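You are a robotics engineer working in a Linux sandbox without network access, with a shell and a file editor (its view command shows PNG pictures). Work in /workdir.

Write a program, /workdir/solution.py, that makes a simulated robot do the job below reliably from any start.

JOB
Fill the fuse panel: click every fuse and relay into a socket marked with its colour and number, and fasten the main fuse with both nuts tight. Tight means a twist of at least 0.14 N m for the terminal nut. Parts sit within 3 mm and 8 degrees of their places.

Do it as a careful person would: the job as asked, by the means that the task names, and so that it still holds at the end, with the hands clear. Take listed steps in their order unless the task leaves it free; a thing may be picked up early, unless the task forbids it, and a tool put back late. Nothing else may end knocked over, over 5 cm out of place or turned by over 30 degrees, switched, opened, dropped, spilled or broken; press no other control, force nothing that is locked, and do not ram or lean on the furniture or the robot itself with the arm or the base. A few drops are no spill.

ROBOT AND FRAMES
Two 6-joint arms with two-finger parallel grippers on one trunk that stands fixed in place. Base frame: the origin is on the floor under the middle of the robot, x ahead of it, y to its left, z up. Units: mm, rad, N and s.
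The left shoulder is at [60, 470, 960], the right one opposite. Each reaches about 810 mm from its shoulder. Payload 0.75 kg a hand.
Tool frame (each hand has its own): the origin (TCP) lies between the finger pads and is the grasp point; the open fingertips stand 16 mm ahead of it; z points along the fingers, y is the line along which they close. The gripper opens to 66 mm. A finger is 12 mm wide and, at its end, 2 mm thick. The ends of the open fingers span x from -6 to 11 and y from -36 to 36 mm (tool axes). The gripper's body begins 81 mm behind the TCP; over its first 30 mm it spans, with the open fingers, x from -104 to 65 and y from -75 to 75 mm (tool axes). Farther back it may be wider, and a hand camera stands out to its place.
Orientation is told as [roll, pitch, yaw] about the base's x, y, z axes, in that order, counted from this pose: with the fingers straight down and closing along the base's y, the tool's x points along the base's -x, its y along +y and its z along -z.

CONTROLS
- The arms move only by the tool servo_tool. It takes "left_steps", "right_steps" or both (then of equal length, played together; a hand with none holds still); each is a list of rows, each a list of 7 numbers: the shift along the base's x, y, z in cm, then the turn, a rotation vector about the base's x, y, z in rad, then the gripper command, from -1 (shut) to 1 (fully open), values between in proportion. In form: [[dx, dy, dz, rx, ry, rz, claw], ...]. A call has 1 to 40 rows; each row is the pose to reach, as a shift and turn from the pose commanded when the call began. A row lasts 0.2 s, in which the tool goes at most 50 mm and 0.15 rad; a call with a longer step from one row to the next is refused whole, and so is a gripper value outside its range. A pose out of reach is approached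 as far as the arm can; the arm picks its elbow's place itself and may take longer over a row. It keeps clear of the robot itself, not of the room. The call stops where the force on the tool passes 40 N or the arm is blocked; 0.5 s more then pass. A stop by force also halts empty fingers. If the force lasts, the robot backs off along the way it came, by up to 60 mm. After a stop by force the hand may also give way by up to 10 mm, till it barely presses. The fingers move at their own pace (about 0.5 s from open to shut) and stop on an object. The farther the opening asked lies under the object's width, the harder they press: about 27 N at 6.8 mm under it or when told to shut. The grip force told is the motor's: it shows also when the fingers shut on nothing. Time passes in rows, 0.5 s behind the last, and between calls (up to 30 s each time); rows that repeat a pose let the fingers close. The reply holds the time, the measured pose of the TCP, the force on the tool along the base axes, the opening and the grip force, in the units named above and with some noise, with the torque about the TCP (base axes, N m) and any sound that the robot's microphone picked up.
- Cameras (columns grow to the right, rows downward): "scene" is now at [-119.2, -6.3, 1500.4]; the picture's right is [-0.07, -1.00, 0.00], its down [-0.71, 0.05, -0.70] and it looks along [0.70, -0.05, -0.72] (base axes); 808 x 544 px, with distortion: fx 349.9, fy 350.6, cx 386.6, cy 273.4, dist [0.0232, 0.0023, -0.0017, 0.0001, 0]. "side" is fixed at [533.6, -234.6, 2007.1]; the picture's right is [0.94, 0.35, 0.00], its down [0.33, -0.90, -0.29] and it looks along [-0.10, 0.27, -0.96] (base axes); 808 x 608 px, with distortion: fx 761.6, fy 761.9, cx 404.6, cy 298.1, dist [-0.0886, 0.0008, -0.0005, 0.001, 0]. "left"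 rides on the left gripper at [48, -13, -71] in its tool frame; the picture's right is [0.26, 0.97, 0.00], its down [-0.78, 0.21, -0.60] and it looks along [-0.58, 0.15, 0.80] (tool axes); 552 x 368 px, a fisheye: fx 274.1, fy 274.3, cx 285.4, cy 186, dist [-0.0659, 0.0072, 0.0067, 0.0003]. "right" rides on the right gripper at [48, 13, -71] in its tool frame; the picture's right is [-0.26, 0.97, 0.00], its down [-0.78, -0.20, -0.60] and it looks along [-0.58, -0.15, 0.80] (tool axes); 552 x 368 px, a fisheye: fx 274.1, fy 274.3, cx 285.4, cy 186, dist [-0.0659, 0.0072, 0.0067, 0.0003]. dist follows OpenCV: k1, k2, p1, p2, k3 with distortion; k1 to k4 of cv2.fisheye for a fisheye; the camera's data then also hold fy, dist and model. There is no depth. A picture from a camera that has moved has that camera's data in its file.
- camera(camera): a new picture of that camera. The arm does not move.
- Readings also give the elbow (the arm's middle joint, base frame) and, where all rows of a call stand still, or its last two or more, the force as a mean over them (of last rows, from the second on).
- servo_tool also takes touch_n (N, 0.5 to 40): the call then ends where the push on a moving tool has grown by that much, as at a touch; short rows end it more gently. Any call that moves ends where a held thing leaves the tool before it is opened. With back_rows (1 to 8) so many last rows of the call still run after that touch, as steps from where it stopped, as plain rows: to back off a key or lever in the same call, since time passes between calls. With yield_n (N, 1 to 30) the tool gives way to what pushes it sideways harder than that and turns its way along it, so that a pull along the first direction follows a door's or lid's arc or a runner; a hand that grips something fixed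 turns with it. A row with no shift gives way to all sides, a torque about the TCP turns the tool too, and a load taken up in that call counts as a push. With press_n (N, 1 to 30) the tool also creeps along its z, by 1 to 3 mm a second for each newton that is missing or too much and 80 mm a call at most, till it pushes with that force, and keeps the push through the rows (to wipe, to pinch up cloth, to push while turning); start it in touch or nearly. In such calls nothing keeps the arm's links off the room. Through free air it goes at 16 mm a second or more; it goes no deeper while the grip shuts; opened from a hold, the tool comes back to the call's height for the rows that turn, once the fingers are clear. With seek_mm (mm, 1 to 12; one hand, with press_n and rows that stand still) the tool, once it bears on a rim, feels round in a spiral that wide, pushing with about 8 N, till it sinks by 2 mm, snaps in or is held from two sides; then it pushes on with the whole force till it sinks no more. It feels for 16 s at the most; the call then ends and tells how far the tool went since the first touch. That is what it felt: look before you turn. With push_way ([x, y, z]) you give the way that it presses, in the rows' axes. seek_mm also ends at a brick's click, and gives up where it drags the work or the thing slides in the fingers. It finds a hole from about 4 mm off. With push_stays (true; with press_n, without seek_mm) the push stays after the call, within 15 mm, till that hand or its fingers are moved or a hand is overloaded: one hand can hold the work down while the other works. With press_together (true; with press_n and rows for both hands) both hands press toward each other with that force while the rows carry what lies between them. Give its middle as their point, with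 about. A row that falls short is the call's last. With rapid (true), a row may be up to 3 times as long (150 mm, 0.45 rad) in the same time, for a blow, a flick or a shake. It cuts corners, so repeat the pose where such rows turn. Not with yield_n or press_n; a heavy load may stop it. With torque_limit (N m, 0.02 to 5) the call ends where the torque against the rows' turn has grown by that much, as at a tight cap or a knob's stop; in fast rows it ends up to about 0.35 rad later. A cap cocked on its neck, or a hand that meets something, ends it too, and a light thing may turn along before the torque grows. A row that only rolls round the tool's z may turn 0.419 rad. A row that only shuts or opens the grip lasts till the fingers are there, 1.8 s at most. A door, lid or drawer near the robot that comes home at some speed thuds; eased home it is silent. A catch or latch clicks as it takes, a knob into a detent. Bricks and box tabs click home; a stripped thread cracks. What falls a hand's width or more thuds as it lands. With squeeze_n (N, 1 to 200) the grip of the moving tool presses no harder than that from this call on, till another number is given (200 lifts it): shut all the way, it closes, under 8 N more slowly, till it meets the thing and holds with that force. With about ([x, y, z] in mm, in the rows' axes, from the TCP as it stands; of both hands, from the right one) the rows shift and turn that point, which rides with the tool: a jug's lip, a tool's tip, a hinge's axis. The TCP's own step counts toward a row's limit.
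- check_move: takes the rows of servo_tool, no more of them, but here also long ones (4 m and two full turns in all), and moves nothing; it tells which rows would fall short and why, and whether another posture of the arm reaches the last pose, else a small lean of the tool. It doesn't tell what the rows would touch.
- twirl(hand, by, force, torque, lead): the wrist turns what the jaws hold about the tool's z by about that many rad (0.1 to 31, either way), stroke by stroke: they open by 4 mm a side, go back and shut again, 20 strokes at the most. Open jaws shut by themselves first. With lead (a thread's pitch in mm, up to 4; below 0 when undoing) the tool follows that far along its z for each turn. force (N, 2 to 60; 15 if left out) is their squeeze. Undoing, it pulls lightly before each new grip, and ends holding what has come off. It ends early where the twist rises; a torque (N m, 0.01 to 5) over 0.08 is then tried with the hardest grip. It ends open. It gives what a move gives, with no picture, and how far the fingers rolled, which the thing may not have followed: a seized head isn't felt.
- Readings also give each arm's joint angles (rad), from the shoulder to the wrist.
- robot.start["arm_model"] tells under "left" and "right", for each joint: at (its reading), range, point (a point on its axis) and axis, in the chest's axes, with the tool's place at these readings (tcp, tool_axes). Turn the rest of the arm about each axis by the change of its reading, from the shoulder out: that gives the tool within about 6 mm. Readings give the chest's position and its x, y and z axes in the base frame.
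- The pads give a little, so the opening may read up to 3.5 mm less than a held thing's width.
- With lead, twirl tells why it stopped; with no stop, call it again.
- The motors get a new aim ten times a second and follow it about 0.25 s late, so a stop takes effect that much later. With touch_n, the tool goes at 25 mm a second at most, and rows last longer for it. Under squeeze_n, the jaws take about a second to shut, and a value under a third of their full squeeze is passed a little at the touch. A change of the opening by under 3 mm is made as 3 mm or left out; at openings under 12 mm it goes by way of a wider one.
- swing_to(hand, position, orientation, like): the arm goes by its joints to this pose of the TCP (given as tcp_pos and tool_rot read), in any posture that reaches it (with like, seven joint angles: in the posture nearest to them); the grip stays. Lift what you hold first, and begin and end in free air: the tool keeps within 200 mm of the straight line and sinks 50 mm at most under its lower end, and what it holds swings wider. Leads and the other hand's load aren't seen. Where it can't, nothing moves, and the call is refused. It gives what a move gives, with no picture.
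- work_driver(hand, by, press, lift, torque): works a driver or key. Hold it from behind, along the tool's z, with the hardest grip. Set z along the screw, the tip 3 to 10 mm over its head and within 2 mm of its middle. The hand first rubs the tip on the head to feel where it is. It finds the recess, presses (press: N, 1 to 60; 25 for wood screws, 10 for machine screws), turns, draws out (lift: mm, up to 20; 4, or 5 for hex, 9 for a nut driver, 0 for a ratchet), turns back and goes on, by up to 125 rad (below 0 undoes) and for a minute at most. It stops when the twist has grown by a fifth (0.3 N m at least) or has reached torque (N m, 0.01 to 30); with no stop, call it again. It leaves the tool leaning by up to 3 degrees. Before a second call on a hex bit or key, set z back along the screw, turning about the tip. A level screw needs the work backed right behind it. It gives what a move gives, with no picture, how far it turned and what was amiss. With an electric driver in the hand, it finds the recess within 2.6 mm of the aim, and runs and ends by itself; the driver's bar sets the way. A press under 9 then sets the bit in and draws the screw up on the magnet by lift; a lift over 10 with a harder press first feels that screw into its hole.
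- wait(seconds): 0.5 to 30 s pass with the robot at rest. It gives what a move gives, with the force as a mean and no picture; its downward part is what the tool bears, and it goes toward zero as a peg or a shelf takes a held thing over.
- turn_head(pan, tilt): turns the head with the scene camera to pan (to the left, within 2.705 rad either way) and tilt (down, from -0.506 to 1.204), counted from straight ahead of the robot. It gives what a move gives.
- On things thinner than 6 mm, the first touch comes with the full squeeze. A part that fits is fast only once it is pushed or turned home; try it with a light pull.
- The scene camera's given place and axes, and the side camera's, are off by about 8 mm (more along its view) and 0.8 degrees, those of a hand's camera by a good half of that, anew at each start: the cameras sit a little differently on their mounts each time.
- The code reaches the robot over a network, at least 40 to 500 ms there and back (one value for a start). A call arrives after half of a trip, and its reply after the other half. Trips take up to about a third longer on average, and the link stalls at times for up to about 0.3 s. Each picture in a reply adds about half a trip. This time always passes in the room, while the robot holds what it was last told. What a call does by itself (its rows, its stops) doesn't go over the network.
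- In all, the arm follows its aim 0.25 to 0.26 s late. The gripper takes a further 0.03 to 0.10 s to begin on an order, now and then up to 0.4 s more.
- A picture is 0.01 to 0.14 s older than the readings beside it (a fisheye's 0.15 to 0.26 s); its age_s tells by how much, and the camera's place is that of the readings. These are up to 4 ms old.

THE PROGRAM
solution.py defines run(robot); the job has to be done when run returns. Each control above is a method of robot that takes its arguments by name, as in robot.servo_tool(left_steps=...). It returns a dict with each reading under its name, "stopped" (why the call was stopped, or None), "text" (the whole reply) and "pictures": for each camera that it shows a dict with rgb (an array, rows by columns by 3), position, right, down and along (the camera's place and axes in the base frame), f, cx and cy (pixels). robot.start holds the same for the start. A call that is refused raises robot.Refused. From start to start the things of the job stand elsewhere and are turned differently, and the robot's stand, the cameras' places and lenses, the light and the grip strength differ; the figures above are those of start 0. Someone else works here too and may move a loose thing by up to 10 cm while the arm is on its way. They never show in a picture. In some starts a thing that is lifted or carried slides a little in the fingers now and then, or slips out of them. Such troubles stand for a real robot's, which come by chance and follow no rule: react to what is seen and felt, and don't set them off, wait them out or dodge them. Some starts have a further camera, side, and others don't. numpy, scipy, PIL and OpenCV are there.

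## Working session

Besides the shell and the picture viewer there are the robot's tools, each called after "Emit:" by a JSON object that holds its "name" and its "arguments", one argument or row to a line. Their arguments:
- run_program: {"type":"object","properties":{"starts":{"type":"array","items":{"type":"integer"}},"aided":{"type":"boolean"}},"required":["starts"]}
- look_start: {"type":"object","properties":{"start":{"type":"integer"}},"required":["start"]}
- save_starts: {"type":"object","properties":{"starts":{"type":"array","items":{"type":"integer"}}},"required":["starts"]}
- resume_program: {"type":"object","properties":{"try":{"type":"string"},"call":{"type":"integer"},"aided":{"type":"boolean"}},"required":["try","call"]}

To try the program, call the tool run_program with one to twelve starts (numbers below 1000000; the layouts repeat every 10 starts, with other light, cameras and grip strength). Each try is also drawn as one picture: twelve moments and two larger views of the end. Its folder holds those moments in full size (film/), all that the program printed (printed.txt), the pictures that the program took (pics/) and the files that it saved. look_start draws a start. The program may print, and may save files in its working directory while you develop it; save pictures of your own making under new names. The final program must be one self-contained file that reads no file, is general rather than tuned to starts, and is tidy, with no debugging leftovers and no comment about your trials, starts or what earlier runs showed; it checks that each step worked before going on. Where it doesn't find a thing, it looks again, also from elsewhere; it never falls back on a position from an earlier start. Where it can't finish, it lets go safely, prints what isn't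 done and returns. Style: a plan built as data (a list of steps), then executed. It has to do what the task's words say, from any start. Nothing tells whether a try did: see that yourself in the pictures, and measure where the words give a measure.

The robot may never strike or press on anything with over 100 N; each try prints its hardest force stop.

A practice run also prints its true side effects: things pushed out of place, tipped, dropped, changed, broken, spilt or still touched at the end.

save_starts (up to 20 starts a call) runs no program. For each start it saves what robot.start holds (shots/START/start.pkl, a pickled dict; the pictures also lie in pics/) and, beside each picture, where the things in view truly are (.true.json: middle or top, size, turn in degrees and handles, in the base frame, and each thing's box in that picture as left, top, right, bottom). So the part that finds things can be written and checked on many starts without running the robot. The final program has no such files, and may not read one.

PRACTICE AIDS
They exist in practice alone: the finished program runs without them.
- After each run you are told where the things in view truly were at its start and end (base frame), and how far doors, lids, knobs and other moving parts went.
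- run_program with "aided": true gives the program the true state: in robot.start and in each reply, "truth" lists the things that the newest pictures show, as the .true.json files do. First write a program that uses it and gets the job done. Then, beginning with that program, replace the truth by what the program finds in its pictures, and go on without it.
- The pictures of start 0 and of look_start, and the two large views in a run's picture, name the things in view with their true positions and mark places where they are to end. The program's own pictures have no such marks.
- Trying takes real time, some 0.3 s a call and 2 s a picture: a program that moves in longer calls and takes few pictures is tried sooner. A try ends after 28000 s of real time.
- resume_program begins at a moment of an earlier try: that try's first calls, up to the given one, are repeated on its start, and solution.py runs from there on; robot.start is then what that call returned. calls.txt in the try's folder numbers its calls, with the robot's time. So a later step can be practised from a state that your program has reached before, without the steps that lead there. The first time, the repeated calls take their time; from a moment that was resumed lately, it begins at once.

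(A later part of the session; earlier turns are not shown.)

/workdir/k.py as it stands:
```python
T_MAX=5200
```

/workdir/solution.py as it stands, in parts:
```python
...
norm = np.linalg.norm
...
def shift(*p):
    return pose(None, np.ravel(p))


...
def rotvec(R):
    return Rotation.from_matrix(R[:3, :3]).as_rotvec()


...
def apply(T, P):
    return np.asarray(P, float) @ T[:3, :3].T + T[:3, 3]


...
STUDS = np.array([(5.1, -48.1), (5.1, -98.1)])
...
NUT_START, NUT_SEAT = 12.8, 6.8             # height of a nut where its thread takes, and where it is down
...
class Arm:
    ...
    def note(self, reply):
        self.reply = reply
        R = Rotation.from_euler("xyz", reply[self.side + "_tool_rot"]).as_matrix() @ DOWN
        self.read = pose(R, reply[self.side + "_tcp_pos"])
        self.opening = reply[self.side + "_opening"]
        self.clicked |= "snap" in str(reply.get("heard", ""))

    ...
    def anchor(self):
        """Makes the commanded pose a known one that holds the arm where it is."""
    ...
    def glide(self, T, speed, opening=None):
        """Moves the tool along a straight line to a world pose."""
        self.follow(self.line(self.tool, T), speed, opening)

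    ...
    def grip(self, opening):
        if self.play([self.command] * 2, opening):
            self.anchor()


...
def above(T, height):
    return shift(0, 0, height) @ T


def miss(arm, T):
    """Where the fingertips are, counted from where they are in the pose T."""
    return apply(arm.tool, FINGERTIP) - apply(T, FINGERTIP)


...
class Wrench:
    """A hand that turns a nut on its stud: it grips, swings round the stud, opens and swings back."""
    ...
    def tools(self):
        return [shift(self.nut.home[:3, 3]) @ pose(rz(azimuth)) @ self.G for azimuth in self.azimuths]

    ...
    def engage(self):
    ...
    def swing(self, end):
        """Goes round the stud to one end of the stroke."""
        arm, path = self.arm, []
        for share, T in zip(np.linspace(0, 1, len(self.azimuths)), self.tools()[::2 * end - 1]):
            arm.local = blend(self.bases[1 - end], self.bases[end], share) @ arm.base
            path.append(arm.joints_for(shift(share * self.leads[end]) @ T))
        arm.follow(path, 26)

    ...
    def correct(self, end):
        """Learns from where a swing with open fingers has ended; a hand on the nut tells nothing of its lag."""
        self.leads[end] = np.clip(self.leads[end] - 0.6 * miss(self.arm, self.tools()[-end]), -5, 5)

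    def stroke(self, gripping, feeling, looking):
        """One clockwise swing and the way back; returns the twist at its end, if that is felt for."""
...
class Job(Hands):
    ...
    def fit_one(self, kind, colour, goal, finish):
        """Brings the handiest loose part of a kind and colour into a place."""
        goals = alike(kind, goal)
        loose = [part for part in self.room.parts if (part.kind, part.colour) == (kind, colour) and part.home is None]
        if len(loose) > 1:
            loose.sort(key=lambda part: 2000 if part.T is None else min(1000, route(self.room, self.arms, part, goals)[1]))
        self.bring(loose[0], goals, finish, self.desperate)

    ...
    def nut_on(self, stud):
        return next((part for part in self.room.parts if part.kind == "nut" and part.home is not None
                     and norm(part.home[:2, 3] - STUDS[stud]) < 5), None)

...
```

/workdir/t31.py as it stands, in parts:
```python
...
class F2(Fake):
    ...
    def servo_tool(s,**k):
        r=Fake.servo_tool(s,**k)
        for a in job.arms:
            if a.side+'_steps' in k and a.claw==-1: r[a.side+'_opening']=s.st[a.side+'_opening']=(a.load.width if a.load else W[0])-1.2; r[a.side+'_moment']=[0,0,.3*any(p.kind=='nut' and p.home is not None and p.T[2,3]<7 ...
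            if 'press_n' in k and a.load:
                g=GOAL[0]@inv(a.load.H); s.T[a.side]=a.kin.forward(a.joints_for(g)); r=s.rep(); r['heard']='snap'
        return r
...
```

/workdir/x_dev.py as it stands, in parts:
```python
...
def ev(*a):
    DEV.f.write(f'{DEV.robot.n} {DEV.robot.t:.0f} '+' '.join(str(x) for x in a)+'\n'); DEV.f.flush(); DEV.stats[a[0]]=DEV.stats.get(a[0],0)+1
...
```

```bash
cd /workdir; cat > x_exp.py <<'E'

# ---- experiment: twist about the stud's own axis, by torque_limit
def _mz(arm): return -np.dot(arm.reply[arm.side+"_moment"],arm.read[:3,2])
def _trial(w,speed,about,limit):
    arm=w.arm; arm.grip(0); op=arm.opening
    p=np.array([2.5,0,14.0]); plainfollow=arm.follow; res={}
    def play(commands,opening=None):
        C=arm.command; commands=commands[:40]; pt=p if about else np.zeros(3)
        rows=[[*(apply(T,pt)-apply(C,pt))/10,*rotvec(T[:3,:3]@C[:3,:3].T),arm.claw] for T in commands]
        opt=dict(torque_limit=limit)
        if about: opt['about']=[float(v) for v in C[:3,:3]@p]
        reply=arm.robot.servo_tool(**{arm.side+'_steps':[[float(v) for v in r] for r in rows]},**opt)
        arm.command=commands[-1]; arm.note(reply); res['s']=reply['stopped']; res['n']=len(rows); res['tw']=_mz(arm)/-arm.read[2,2]
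        if reply['stopped']: arm.command=arm.read
        return reply['stopped']
    arm.play=play; arm.follow=lambda path,s,o=None:plainfollow(path,speed,o)
    try: w.swing(1)
    except Trouble: pass
    finally: del arm.play, arm.follow
    ev('SW',speed,about,limit,'STOPPED' if res['s'] else 'ran','rows',res['n'],'tw%.2f'%res['tw'],'op',op,arm.opening,'F',arm.reply[arm.side+'_grip_force'],(res['s'] or '')[:50])
    arm.grip(w.opening)
    if res['s']: arm.local=w.bases[0]@arm.base; arm.glide(w.tools()[0],12)
    else: w.swing(0)
    w.correct(0)
    return bool(res['s'])
def _ladder(w,speed,about,limits):
    fails=0
    for limit in limits:
        if norm(miss(w.arm,w.tools()[0]))>3: w.stroke(False,False,True)
        if not _trial(w,speed,about,limit):
            fails+=1
            if fails>1: break
def control(job,stud):
    job.fit_one("nut","brass",shift(*STUDS[stud],NUT_START),job.lower_onto_studs)
    w=Wrench(job,job.nut_on(stud)); w.engage()
    for _ in range(2): w.stroke(False,True,True)
    for _ in range(3): w.stroke(True,False,True)
    ev('VARIANT','free')
    for about in (False,True): _ladder(w,7,about,(.04,.07,.1,.14))
    w.stroke(True,False,True)
    w.arm.glide(above(w.arm.tool,25),8)
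def experiment(job,stud):
    nut=job.nut_on(stud); w=Wrench(job,nut); arm=w.arm; G0=w.G
    for depth,up,ways in ((0,0,((7,False),(7,True),(26,False),(26,True))),(4.5,2.0,((7,True),(26,True)))):
        w.G=shift(0,0,up)@G0@shift(0,0,depth); ev('VARIANT',depth,up)
        try:
            w.engage()
            for _ in range(2): w.stroke(False,True,True)
            for speed,about in ways: _ladder(w,speed,about,(.14,.17,.20,.24,.28))
        except Trouble as t:
            arm.anchor(); arm.grip(w.opening)
        arm.glide(above(arm.tool,25),8)
PLAN=PLAN[:4]+[PLAN[5],(False,[("control",control,1),("fasten nut 2",Job.fasten,1),("experiment",experiment,1)])]
E
cp solution.py final_035.py; ./mk.sh src/*.py x_dev.py x_exp.py k.py; python3 -c "import ast;ast.parse(open('solution.py').read())"; cat mk.sh; sed -n 1,30p x_dev.py | cut -c1-220; head -60 t31.py
```

```text
#!/bin/bash
# usage: mk.sh files... -> solution.py
cat "$@" | grep -v '^from \(geo\|kin\|base\) import' > /workdir/solution.py
# ---- dev only: logging, checkpoints
import pickle, time as _time, traceback, io, os
np.set_printoptions(suppress=True,linewidth=220)
wrap=lambda a,period=2*np.pi:(a+period/2)%period-period/2
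M6=np.array([1,1,1,1e3,1e3,1e3]); _G=globals()
class Rec:
    def __init__(s,robot,n=0): s.robot=robot; s.start=robot.start; s.n=n; s.log=[]; s.t=0; s.Refused=robot.Refused
    def __getattr__(s,name):
        f=getattr(s.robot,name)
        def call(**k):
            r=f(**k); s.n+=1; s.t=r.get('t',s.t)
            s.log.append(dict(n=s.n,name=name,args=k,r={a:b for a,b in r.items() if a not in('pictures','truth','text')}))
            if r.get('heard'): ev('HEARD',r['heard'])
            if r.get('stopped') and 'press_n' not in k: ev('STOP',r['stopped'])
            return r
        return call
class DEV: robot=None; f=None; V=[]; last=None; depth=0; done=[]; stats={}
def ev(*a):
    DEV.f.write(f'{DEV.robot.n} {DEV.robot.t:.0f} '+' '.join(str(x) for x in a)+'\n'); DEV.f.flush(); DEV.stats[a[0]]=DEV.stats.get(a[0],0)+1
def r1(x,n=1): return ','.join(f'{v:.{n}f}' for v in np.ravel(x))
def r6(T): x=untwist(T); return r1(x[:3])+' '+r1(np.degrees(x[3:]))
def tdesc(T): return 'lean%.0f%s az%.0f'%(np.degrees(np.arccos(np.clip(-T[2,2],-1,1))),'h' if T[2,0]>0 else 'l',np.degrees(heading(-T[:3,2])))
class Pk(pickle.Pickler):
    def persistent_id(s,o):
        if isinstance(o,type) and (_G.get(o.__name__) is o or o is _Job) and o.__name__!='Rotation': return 'c:'+o.__name__
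        if isinstance(o,Rec): return 'robot'
class Up(pickle.Unpickler):
    def persistent_load(s,p): return DEV.robot if p=='robot' else _G[p[2:]]
def checkpoint(job):
    views,job.views=job.views,[]
# executor flow with fake robot and mocked vision
from t20 import *
from fake import Fake
import dev,os
s=int(sys.argv[1]); D,S,room=full(s); os.makedirs('/tmp/fk',exist_ok=True); os.chdir('/tmp/fk')
G=dev.__dict__
class F2(Fake):
    Refused=ValueError
    def servo_tool(s,**k):
        r=Fake.servo_tool(s,**k)
        for a in job.arms:
            if a.side+'_steps' in k and a.claw==-1: r[a.side+'_opening']=s.st[a.side+'_opening']=(a.load.width if a.load else W[0])-1.2; r[a.side+'_moment']=[0,0,.3*any(p.kind=='nut' and p.home is not None and p.T[2,3]<7.3 and norm(p.T[:2,3]-apply(a.tool,FINGERTIP)[:2])<9 for p in job.room.parts)]
            if 'press_n' in k and a.load:
                g=GOAL[0]@inv(a.load.H); s.T[a.side]=a.kin.forward(a.joints_for(g)); r=s.rep(); r['heard']='snap'
        return r
    def swing_to(s,**k): return s.rep()
W=[20];GOAL=[None]
G['fit_part']=lambda kind,T,*a,**k:((shift(0,0,-.4)@T if kind=='nut' and T[2,3]>7 and len(a)>3 and a[3] is NUT_DOUBT else T),Fit(np.eye(4),np.eye(6),100,100))
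G['fit_held']=lambda p,v,*a:(v.tool@p.H,Fit(np.eye(4),np.eye(6),100,100)); G['upside_down']=lambda *a:False
G['fit_panel']=lambda *a,**k:Fit(np.eye(4),np.eye(6),300,300)
Arm.lead=lambda s,q,w:0*q; Arm.learn=lambda s,w:None
_p=Hands.pick
def pk(j,p,l): W[0]=l.width; _p(j,p,l); W[0]=20
Hands.pick=pk
_q=Job.press
def pr(j,p,g,*a,**k): GOAL[0]=g; return _q(j,p,g,*a,**k)
Job.press=pr
Eyes.find=lambda j,p,n,**k:None
exec(compile(open('/workdir/x_dev.py').read(),'x_dev','exec'),G)
rb=F2(s); G['DEV'].robot=G['Rec'](rb); job=Job(G['DEV'].robot); job.room=room; job.panel_guess=D['Tp']
for a in job.arms:
    st=D['arms'][a.side]
    for k in('base','offsets','hand','mount'): setattr(a,k,getattr(st,k))
G['DEV'].done=[st[0] for _,stage in PLAN[:4] for st in stage]
def mk(r):
    job.robot=r
    for a in job.arms: a.robot=r
    return job
G['Job']=mk; G['checkpoint']=lambda j:None
G['run'](rb)
```

Emit:
{"name": "run_program", "arguments": {
  "starts": [82,83],
  "aided": true
}}

```text
start 82: the program ran to its end; ended at 1484 s after 764 calls; force stops 0; side effects: none; picture: runs/037_start82/film.png
truly, at the start (base frame, mm): main fuse middle [575.0, 271.0, 826.0], turned -113.0 degrees; green blade fuse middle [582.0, 379.0, 804.0], turned 13.0 degrees; yellow blade fuse middle [645.0, 203.0, 804.0], turned 95.0 degrees; blue blade fuse middle [493.0, 454.0, 804.0], turned 178.0 degrees; orange blade fuse middle [509.0, 400.0, 804.0], turned -147.0 degrees; yellow blade fuse middle [637.0, 438.0, 804.0], turned -42.0 degrees; red blade fuse middle [450.0, 373.0, 804.0], turned 5.0 degrees; green blade fuse middle [662.0, 327.0, 804.0], turned 114.0 degrees; orange blade fuse middle [659.0, 143.0, 804.0], turned 50.0 degrees; pink cartridge fuse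 middle [497.0, -101.0, 819.0], turned -78.0 degrees; yellow cartridge fuse middle [570.0, -184.0, 819.0], turned -78.0 degrees; green cartridge fuse middle [455.0, -160.0, 819.0], turned -78.0 degrees; pink cartridge fuse middle [517.0, -195.0, 819.0], turned -78.0 degrees; red cartridge fuse middle [550.0, -90.0, 819.0], turned -78.0 degrees; black relay middle [465.0, -206.0, 825.0], turned -78.0 degrees; white relay middle [560.0, -137.0, 825.0], turned -78.0 degrees
truly, at the end (base frame, mm): main fuse middle [532.0, 6.0, 840.0], turned 89.0 degrees; green blade fuse middle [582.0, 379.0, 804.0], turned 13.0 degrees; yellow blade fuse middle [645.0, 203.0, 804.0], turned 95.0 degrees; blue blade fuse middle [493.0, 454.0, 804.0], turned 178.0 degrees; orange blade fuse middle [509.0, 400.0, 804.0], turned -147.0 degrees; yellow blade fuse middle [637.0, 438.0, 804.0], turned -42.0 degrees; red blade fuse middle [450.0, 373.0, 804.0], turned 5.0 degrees; green blade fuse middle [662.0, 327.0, 804.0], turned 114.0 degrees; orange blade fuse middle [659.0, 143.0, 804.0], turned 50.0 degrees; pink cartridge fuse middle [497.0, -101.0, 819.0], turned -78.0 degrees; yellow cartridge fuse middle [570.0, -184.0, 819.0], turned -78.0 degrees; green cartridge fuse middle [454.0, -160.0, 819.0], turned -78.0 degrees; pink cartridge fuse middle [517.0, -195.0, 819.0], turned -78.0 degrees; red cartridge fuse middle [550.0, -90.0, 819.0], turned -78.0 degrees; black relay middle [465.0, -206.0, 825.0], turned -78.0 degrees; white relay middle [560.0, -137.0, 825.0], turned -78.0 degrees
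Nut 2 is down, and holds against 0.16 N m.
294 MB 10 steps 1484 s 1641 real {'press': 2, 'STOP': 13, 'TROUBLE': 13, 'BACKOFF': 1, 'FIND': 3, 'TRACKFAIL': 1, 'DRAG': 1, 'VARIANT': 3, 'SW': 27, 'rebase': 1}

start 83: the program ran to its end; ended at 1437 s after 693 calls; force stops 0; side effects: none; picture: runs/037_start83/film.png
truly, at the start (base frame, mm): main fuse middle [545.0, 200.0, 826.0], turned -15.0 degrees; green blade fuse middle [544.0, 320.0, 804.0], turned 163.0 degrees; yellow blade fuse middle [456.0, 181.0, 804.0], turned -27.0 degrees; blue blade fuse middle [500.0, 318.0, 804.0], turned -25.0 degrees; orange blade fuse middle [458.0, 110.0, 804.0], turned 118.0 degrees; yellow blade fuse middle [702.0, 108.0, 804.0], turned -55.0 degrees; red blade fuse middle [553.0, 411.0, 804.0], turned -49.0 degrees; green blade fuse middle [646.0, 382.0, 804.0], turned -88.0 degrees; orange blade fuse middle [589.0, 331.0, 804.0], turned -46.0 degrees; pink cartridge fuse middle [553.0, -159.0, 819.0], turned -93.0 degrees; yellow cartridge fuse middle [602.0, -257.0, 819.0], turned -93.0 degrees; green cartridge fuse middle [497.0, -204.0, 819.0], turned -93.0 degrees; pink cartridge fuse middle [548.0, -255.0, 819.0], turned -93.0 degrees; red cartridge fuse middle [607.0, -161.0, 819.0], turned -93.0 degrees; black relay middle [494.0, -252.0, 825.0], turned -93.0 degrees; white relay middle [604.0, -209.0, 825.0], turned -93.0 degrees
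truly, at the end (base frame, mm): main fuse middle [582.0, -44.0, 840.0], turned -91.0 degrees; green blade fuse middle [544.0, 320.0, 804.0], turned 163.0 degrees; yellow blade fuse middle [456.0, 181.0, 804.0], turned -27.0 degrees; blue blade fuse middle [500.0, 318.0, 804.0], turned -25.0 degrees; orange blade fuse middle [458.0, 110.0, 804.0], turned 118.0 degrees; yellow blade fuse middle [702.0, 108.0, 804.0], turned -55.0 degrees; red blade fuse middle [553.0, 411.0, 804.0], turned -49.0 degrees; green blade fuse middle [646.0, 382.0, 804.0], turned -88.0 degrees; orange blade fuse middle [589.0, 331.0, 804.0], turned -46.0 degrees; pink cartridge fuse middle [553.0, -159.0, 819.0], turned -93.0 degrees; yellow cartridge fuse middle [602.0, -257.0, 819.0], turned -93.0 degrees; green cartridge fuse middle [497.0, -204.0, 819.0], turned -93.0 degrees; pink cartridge fuse middle [548.0, -255.0, 819.0], turned -93.0 degrees; red cartridge fuse middle [607.0, -161.0, 819.0], turned -93.0 degrees; black relay middle [494.0, -252.0, 825.0], turned -93.0 degrees; white relay middle [604.0, -209.0, 825.0], turned -93.0 degrees
Nut 2 is down, and holds against 0.44 N m.
296 MB 10 steps 1437 s 1470 real {'press': 2, 'VARIANT': 3, 'STOP': 19, 'TROUBLE': 19, 'SW': 32}
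```

```bash
cd /workdir; cp final_035.py solution.py; for s in 82 83; do echo == $s; grep -E "VARIANT| SW |strokes|roll" runs/037_start$s/ev.txt | cut -c1-120; done
```

```text
== 82
224 552 strokes right lean39l az-0 9 31 -84,-130
234 572 stroke z12.6 49/80 tw0.09 op 30.6 start -0.6,2.2,0.4 end -0.3,0.1,-2.8 lead 1,-1,1,0,0,2 p206/261 roll 0.17
239 579 stroke z12.6 54/80 tw0.08 op 30.6 start -1.0,1.6,-1.1 end -0.2,-0.3,-1.9 lead 1,-2,1,1,1,3 p212/262 roll 0.09
257 606 VARIANT free
259 615 SW 7 False 0.04 ran rows 26 tw-0.02 op 18.6 18.6 F 30.1 
263 630 SW 7 False 0.07 ran rows 26 tw0.00 op 18.9 18.9 F 30.4 
267 642 SW 7 True 0.04 ran rows 26 tw-0.05 op 18.6 18.6 F 30.2 
271 656 SW 7 True 0.07 ran rows 26 tw0.03 op 18.9 18.9 F 29.7 
280 671 strokes right lean39l az-0 9 31 -84,-130
288 682 stroke z11.8 48/80 tw0.09 op 30.6 start 1.4,-0.3,0.4 end -0.3,1.1,-2.3 lead 0,-1,1,0,-0,2 p211/260 roll 0.08
293 690 stroke z11.8 53/80 tw0.10 op 30.6 start -0.7,1.6,-1.3 end 0.3,0.8,-1.4 lead 0,-1,1,-0,-0,3 p219/264 roll 0.05
298 697 stroke z11.7 51/80 tw0.09 op 30.6 start -0.1,-0.6,-0.0 end 0.2,-0.8,-0.8 lead 1,-1,1,0,0,4 p214/261 roll 0.14
545 1092 stroke z6.7 47/80 tw-0.04 op 18.6 start 0.4,0.7,0.4 end -0.0,0.4,0.3 lead 0,-1,1,0,0,4 p210/254 roll 0.15
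550 1101 stroke z6.7 47/80 tw0.01 op 18.6 start 0.1,-0.5,0.1 end -0.1,-0.1,0.7 lead 1,-1,0,0,0,4 p210/254 roll 0.18
557 1110 stroke z6.8 51/80 tw0.01 op 18.6 start -0.3,-0.0,0.9 end 0.1,0.3,1.1 lead 1,-1,1,0,0,4 p203/246 roll 0.20
562 1119 stroke z6.8 51/80 tw0.02 op 18.6 start 0.2,-0.5,-0.8 end 0.1,-0.2,-0.7 lead 1,-1,0,0,0,4 p203/246 roll 0.27
569 1128 stroke z6.8 51/80 tw0.04 op 18.6 start -0.0,0.8,0.6 end 0.3,0.2,0.4 lead 1,-1,1,0,0,4 p205/246 roll 0.07
574 1137 stroke z6.8 51/80 tw0.00 op 18.6 start 0.2,0.5,-0.6 end 0.3,-0.1,-0.5 lead 1,-1,1,0,0,4 p205/246 roll 0.16
581 1146 stroke z6.8 51/80 tw0.06 op 18.6 start 0.1,-0.1,0.5 end 0.7,0.4,0.4 lead 1,-1,1,0,0,4 p207/247 roll 0.24
586 1155 stroke z6.8 51/80 tw0.04 op 18.6 start 0.5,0.6,-0.4 end -0.0,0.1,-0.3 lead 1,-1,1,0,0,4 p207/247 roll 0.19
593 1164 stroke z6.8 53/80 tw0.00 op 18.6 start 0.6,-0.7,0.1 end 0.4,0.5,-0.2 lead 1,-1,0,0,0,4 p220/256 roll 0.14
598 1173 stroke z6.8 53/80 tw0.03 op 18.6 start 0.1,0.8,1.0 end 0.1,0.2,1.0 lead 1,-1,1,0,0,4 p220/256 roll 0.14
605 1182 stroke z6.7 53/80 tw0.08 op 18.6 start 0.1,0.4,-0.2 end 0.4,0.5,-0.2 lead 1,-1,1,0,0,4 p203/251 roll 0.21
610 1191 stroke z6.7 53/80 tw0.06 op 18.9 start -0.4,-0.3,-0.6 end 0.3,0.1,-0.7 lead 0,-1,1,0,0,4 p203/251 roll 0.24
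617 1200 stroke z6.6 51/80 tw0.06 op 18.9 start -0.3,0.4,0.3 end 0.0,-0.2,0.2 lead -1,-2,-0,0,0,4 p204/254 roll 0.20
622 1209 stroke z6.6 51/80 tw0.06 op 18.9 start 0.3,0.8,1.1 end 0.3,0.2,1.2 lead -0,-1,0,0,0,4 p204/254 roll 0.24
629 1218 stroke z6.8 52/80 tw0.07 op 18.9 start 0.0,-1.2,-0.8 end 0.3,0.7,-0.7 lead -0,-1,1,0,0,4 p200/251 roll 0.34
630 1221 strokes right lean39l az-0 9 31 -84,-129
630 1221 VARIANT 0 0
638 1232 stroke z6.8 46/80 tw0.08 op 30.9 start -0.1,-0.1,-1.1 end 0.2,-0.5,-2.9 lead 1,-0,0,-0,-0,1 p207/252 roll 0.16
643 1239 stroke z6.9 54/80 tw-0.01 op 30.9 start -1.0,0.6,-0.1 end -0.2,0.9,-0.4 lead 1,-1,0,1,-0,2 p216/258 roll 0.17
646 1243 SW 7 False 0.14 STOPPED rows 26 tw-0.24 op 18.6 18.6 F 29.8 stopped in row 3 (right hand): the torque grew by 
650 1256 SW 7 False 0.17 ran rows 26 tw0.18 op 18.6 18.9 F 29.8 
655 1264 SW 7 False 0.2 STOPPED rows 26 tw-0.12 op 18.6 18.6 F 30.3 stopped in row 4 (right hand): the torque grew by 
659 1276 SW 7 False 0.24 ran rows 26 tw0.14 op 18.6 18.9 F 29.8 
664 1283 SW 7 True 0.14 STOPPED rows 26 tw-0.16 op 18.6 18.6 F 30.4 stopped in row 3 (right hand): the torque grew by 
669 1290 SW 7 True 0.17 STOPPED rows 26 tw-0.03 op 18.6 18.6 F 30.3 stopped in row 4 (right hand): the torque grew by 
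674 1296 SW 7 True 0.2 STOPPED rows 26 tw-0.06 op 18.6 18.6 F 29.9 stopped in row 5 (right hand): the torque grew by 
678 1309 SW 7 True 0.24 ran rows 26 tw0.28 op 18.6 18.9 F 30.4 
682 1322 SW 7 True 0.28 ran rows 26 tw0.21 op 18.6 18.9 F 30.5 
687 1330 SW 26 False 0.14 STOPPED rows 10 tw0.02 op 18.6 18.6 F 30.1 stopped in row 8 (right hand): the torque grew by 
691 1340 SW 26 False 0.17 ran rows 10 tw0.15 op 18.6 18.9 F 30.0 
695 1349 SW 26 False 0.2 ran rows 10 tw0.22 op 18.6 18.9 F 30.5 
700 1357 SW 26 True 0.14 STOPPED rows 10 tw0.07 op 18.6 18.6 F 30.1 stopped in row 8 (right hand): the torque grew by 
704 1368 SW 26 True 0.17 ran rows 10 tw0.17 op 18.6 18.9 F 30.1 
708 1376 SW 26 True 0.2 ran rows 10 tw0.18 op 18.6 18.9 F 29.8 
711 1382 VARIANT 4.5 2.0
720 1394 stroke z6.9 43/66 tw0.12 op 30.9 start -0.1,0.4,-0.1 end 1.2,-0.2,2.0 lead -0,-0,-1,0,-1,1 p202/250 roll 0.16
725 1401 stroke z6.8 40/66 tw0.05 op 30.9 start 0.7,-0.5,0.4 end 1.3,-1.0,0.8 lead -1,-1,-1,-1,0,1 p203/248 roll 0.18
728 1405 SW 7 True 0.14 STOPPED rows 26 tw-0.22 op 18.6 18.6 F 29.6 stopped in row 3 (right hand): the torque grew by 
733 1411 SW 7 True 0.17 STOPPED rows 26 tw-0.07 op 18.6 18.6 F 29.8 stopped in row 5 (right hand): the torque grew by 
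738 1418 SW 7 True 0.2 STOPPED rows 26 tw-0.13 op 18.6 18.6 F 29.9 stopped in row 4 (right hand): the torque grew by 
743 1430 SW 7 True 0.24 STOPPED rows 26 tw-0.06 op 18.6 18.6 F 30.3 stopped in row 21 (right hand): the torque grew by
747 1446 SW 7 True 0.28 ran rows 26 tw0.15 op 18.6 18.6 F 30.1 
752 1454 SW 26 True 0.14 STOPPED rows 10 tw-0.00 op 18.6 18.6 F 30.1 stopped in row 8 (right hand): the torque grew by 
756 1465 SW 26 True 0.17 ran rows 10 tw0.27 op 18.6 18.6 F 30.0 
760 1474 SW 26 True 0.2 ran rows 10 tw0.21 op 18.6 18.6 F 30.2 
== 83
162 477 strokes right lean47l az-0 8 31 -91,-131
170 495 stroke z12.7 44/66 tw0.02 op 30.8 start -1.4,-0.0,0.4 end 0.5,-1.2,-1.4 lead -0,-0,-1,-0,0,0 p196/239 roll 0.04
175 503 stroke z12.6 43/67 tw0.04 op 30.8 start 0.1,0.2,2.1 end -0.2,1.0,0.1 lead -0,-1,-2,-0,1,0 p193/233 roll 0.05
193 531 VARIANT free
196 536 SW 7 False 0.04 STOPPED rows 24 tw-0.10 op 18.4 18.4 F 29.7 stopped in row 4 (right hand): the torque grew by 
201 544 SW 7 False 0.07 STOPPED rows 24 tw-0.10 op 18.8 18.6 F 30.1 stopped in row 7 (right hand): the torque grew by 
205 558 SW 7 False 0.1 ran rows 24 tw-0.04 op 18.6 18.8 F 30.3 
209 569 SW 7 False 0.14 ran rows 24 tw-0.00 op 18.4 18.4 F 29.8 
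213 584 SW 7 True 0.04 ran rows 24 tw-0.03 op 18.8 18.8 F 29.9 
217 599 SW 7 True 0.07 ran rows 24 tw0.16 op 18.6 18.6 F 29.6 
226 615 strokes right lean47l az-0 8 31 -91,-131
235 628 stroke z11.8 44/66 tw0.03 op 31.5 start 0.8,-0.1,-0.5 end 0.3,-0.2,-0.8 lead -0,0,-1,-0,1,1 p203/242 roll 0.01
240 636 stroke z11.7 45/67 tw0.01 op 31.5 start 0.2,-0.0,2.3 end -0.6,1.0,1.2 lead 0,-1,-2,-0,1,0 p193/231 roll 0.01
245 643 stroke z11.6 43/66 tw0.01 op 31.5 start -0.5,1.1,0.3 end 0.4,0.1,0.6 lead -0,-1,-2,0,0,0 p184/228 roll 0.16
504 1093 stroke z6.7 46/66 tw0.26 op 18.6 start 0.4,0.2,0.3 end 0.1,0.1,0.1 lead -0,-0,-2,0,0,0 p178/200 roll 0.39
509 1103 stroke z6.7 46/66 tw0.23 op 18.6 start 0.3,-0.5,-0.3 end 0.2,-0.4,-0.4 lead 0,-0,-2,0,0,0 p178/200 roll 0.50
514 1112 stroke z6.7 46/66 tw0.22 op 18.6 start 0.4,0.3,0.5 end -0.2,0.1,0.5 lead 1,-0,-3,0,0,0 p178/200 roll 0.29
521 1121 stroke z6.7 46/66 tw0.19 op 18.4 start 0.1,0.1,0.4 end -0.3,-0.4,0.3 lead 0,-0,-2,0,0,0 p177/199 roll 0.49
526 1130 stroke z6.7 46/66 tw0.31 op 18.6 start 0.3,-0.5,-0.5 end -0.4,-0.4,-0.1 lead 0,0,-2,0,0,0 p177/199 roll 0.44
527 1132 strokes right lean43l az-0 8 31 -91,-131
527 1132 VARIANT 0 0
535 1144 stroke z6.8 41/65 tw0.07 op 30.6 start -0.0,-0.7,1.4 end -0.7,-0.1,-0.9 lead -0,1,-1,0,1,1 p197/231 roll 0.05
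540 1151 stroke z6.8 38/64 tw0.06 op 30.6 start 0.3,-0.9,1.4 end -0.6,0.0,0.1 lead -0,0,-1,1,1,1 p200/235 roll 0.05
543 1156 SW 7 False 0.14 STOPPED rows 24 tw-0.17 op 18.6 18.4 F 29.6 stopped in row 3 (right hand): the torque grew by 
548 1164 SW 7 False 0.17 STOPPED rows 24 tw-0.19 op 18.6 18.4 F 30.2 stopped in row 6 (right hand): the torque grew by 
553 1172 SW 7 False 0.2 STOPPED rows 24 tw-0.12 op 18.6 18.6 F 29.9 stopped in row 6 (right hand): the torque grew by 
558 1181 SW 7 False 0.24 STOPPED rows 24 tw-0.14 op 18.6 18.4 F 30.0 stopped in row 7 (right hand): the torque grew by 
566 1201 SW 7 False 0.28 ran rows 24 tw0.30 op 18.6 18.4 F 29.6 
571 1209 SW 7 True 0.14 STOPPED rows 24 tw-0.10 op 18.6 18.4 F 30.3 stopped in row 5 (right hand): the torque grew by 
580 1223 SW 7 True 0.17 STOPPED rows 24 tw-0.20 op 18.6 18.4 F 30.5 stopped in row 4 (right hand): the torque grew by 
585 1231 SW 7 True 0.2 STOPPED rows 24 tw-0.24 op 18.6 18.4 F 29.6 stopped in row 7 (right hand): the torque grew by 
590 1241 SW 7 True 0.24 STOPPED rows 24 tw-0.14 op 18.6 18.4 F 30.3 stopped in row 7 (right hand): the torque grew by 
594 1254 SW 7 True 0.28 ran rows 24 tw0.17 op 18.6 18.4 F 30.4 
603 1268 SW 26 False 0.14 STOPPED rows 9 tw-0.07 op 18.6 18.6 F 30.0 stopped in row 3 (right hand): the torque grew by 
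607 1277 SW 26 False 0.17 ran rows 9 tw0.06 op 18.6 18.4 F 30.1 
611 1286 SW 26 False 0.2 ran rows 9 tw0.19 op 18.6 18.4 F 30.0 
616 1293 SW 26 True 0.14 STOPPED rows 9 tw-0.04 op 18.6 18.6 F 29.8 stopped in row 4 (right hand): the torque grew by 
620 1302 SW 26 True 0.17 ran rows 9 tw0.34 op 18.6 18.4 F 29.8 
624 1311 SW 26 True 0.2 ran rows 9 tw0.18 op 18.6 18.4 F 29.3 
627 1317 VARIANT 4.5 2.0
635 1328 stroke z6.8 38/65 tw0.02 op 31.5 start -0.1,-0.3,0.5 end -0.8,0.1,-0.1 lead 0,-0,-2,0,0,1 p210/242 roll 0.06
640 1335 stroke z6.7 41/64 tw0.05 op 31.5 start -0.8,-0.3,0.8 end -0.1,0.4,0.1 lead 0,-0,-3,0,0,1 p201/233 roll 0.10
643 1340 SW 7 True 0.14 STOPPED rows 24 tw-0.21 op 18.8 18.6 F 30.0 stopped in row 4 (right hand): the torque grew by 
648 1348 SW 7 True 0.17 STOPPED rows 24 tw-0.20 op 18.6 18.4 F 30.0 stopped in row 7 (right hand): the torque grew by 
653 1357 SW 7 True 0.2 STOPPED rows 24 tw-0.21 op 18.6 18.4 F 30.1 stopped in row 6 (right hand): the torque grew by 
658 1366 SW 7 True 0.24 STOPPED rows 24 tw-0.07 op 18.6 18.6 F 30.0 stopped in row 8 (right hand): the torque grew by 
662 1380 SW 7 True 0.28 ran rows 24 tw0.18 op 18.8 18.4 F 30.5 
667 1388 SW 26 True 0.14 STOPPED rows 9 tw-0.10 op 18.8 18.4 F 30.0 stopped in row 3 (right hand): the torque grew by 
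672 1395 SW 26 True 0.17 STOPPED rows 9 tw-0.07 op 18.8 18.6 F 29.9 stopped in row 3 (right hand): the torque grew by 
677 1403 SW 26 True 0.2 STOPPED rows 9 tw-0.07 op 18.8 18.6 F 29.6 stopped in row 4 (right hand): the torque grew by 
681 1411 SW 26 True 0.24 ran rows 9 tw0.12 op 18.8 18.4 F 30.2 
689 1426 SW 26 True 0.28 ran rows 9 tw0.13 op 18.8 18.4 F 30.0 
```

```bash
cd /workdir; for d in runs/03[345]_start*; do echo -n "$d "; grep " grip op" $d/ev.txt | awk '{s+=$7;n++} END {printf "%.1f\n", s/n}'; done; grep -n "class Trouble" -B2 -A10 src/a_geo.py; sed -n 1,25p src/a_geo.py; grep -n "TIGHT" src/*.py; cat ed.py
```

```text
runs/033_start62 33.1
runs/033_start63 33.0
runs/033_start64 33.0
runs/033_start66 30.9
runs/033_start69 33.0
runs/034_start70 33.1
runs/034_start71 33.0
runs/034_start73 33.0
runs/034_start75 33.0
runs/034_start77 31.9
runs/034_start78 31.1
runs/035_start81 26.9
runs/035_start82 29.9
runs/035_start83 29.9
runs/035_start85 28.1
runs/035_start86 28.1
runs/035_start89 28.0
110-
111-
112:class Trouble(Exception):
113-    """A step did not come off; the text says what was seen or felt."""
114-
115-
116-class OutOfReach(Trouble):
117-    """A part cannot be got at as things stand."""
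118-
119-
import contextlib
import functools
import itertools

import cv2
import numpy as np
from scipy import ndimage
from scipy.optimize import least_squares
from scipy.spatial.transform import Rotation

# ----------------------------------------------------------------------------------------------
# Geometry. Poses are 4 x 4 matrices. "World" is the panel's frame: its origin is the middle of
# the panel's top, x runs from the blade row to the relay row, z is up. Units: mm, rad, N.
# ----------------------------------------------------------------------------------------------

EX, EY, EZ = np.eye(3)
DOWN = np.diag([-1.0, 1.0, -1.0])
norm = np.linalg.norm


def pose(R=None, p=(0, 0, 0)):
    T = np.eye(4)
    if R is not None:
        T[:3, :3] = R
    T[:3, 3] = p
src/b_model.py:28:TIGHT = 0.15                                # N m
src/g_plan.py:120:LEG_COST, TOO_TIGHT, HOPELESS = 2.5, 12.0, 20.0
src/g_plan.py:273:    """What it costs in reach and room to bear on a part's top in these poses; over TOO_TIGHT it cannot be done."""
src/g_plan.py:335:            totals = np.where(worst < TOO_TIGHT, (worst + costs) / 3 + np.sum(efforts, 0) / 15 + length / 60, np.inf)
src/m_job.py:109:            if len(borne) >= 5 and (twist_felt := np.median(borne[-5:]) - np.median(idle)) > TIGHT:
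def sub(f,a,b):
    f='/workdir/'+(f if '/' in f or f.endswith('.py') else 'src/'+f+'.py'); s=open(f).read(); assert s.count(a)==1,(f,s.count(a),a); open(f,'w').write(s.replace(a,b))
def between(f,a,b,new):
    f='/workdir/'+(f if '/' in f or f.endswith('.py') else 'src/'+f+'.py'); s=open(f).read(); assert s.count(a)==1,(f,s.count(a),a); i=s.index(a); j=len(s) if b is None else s.index(b,i+1); open(f,'w').write(s[:i]+new+s[j:])
```

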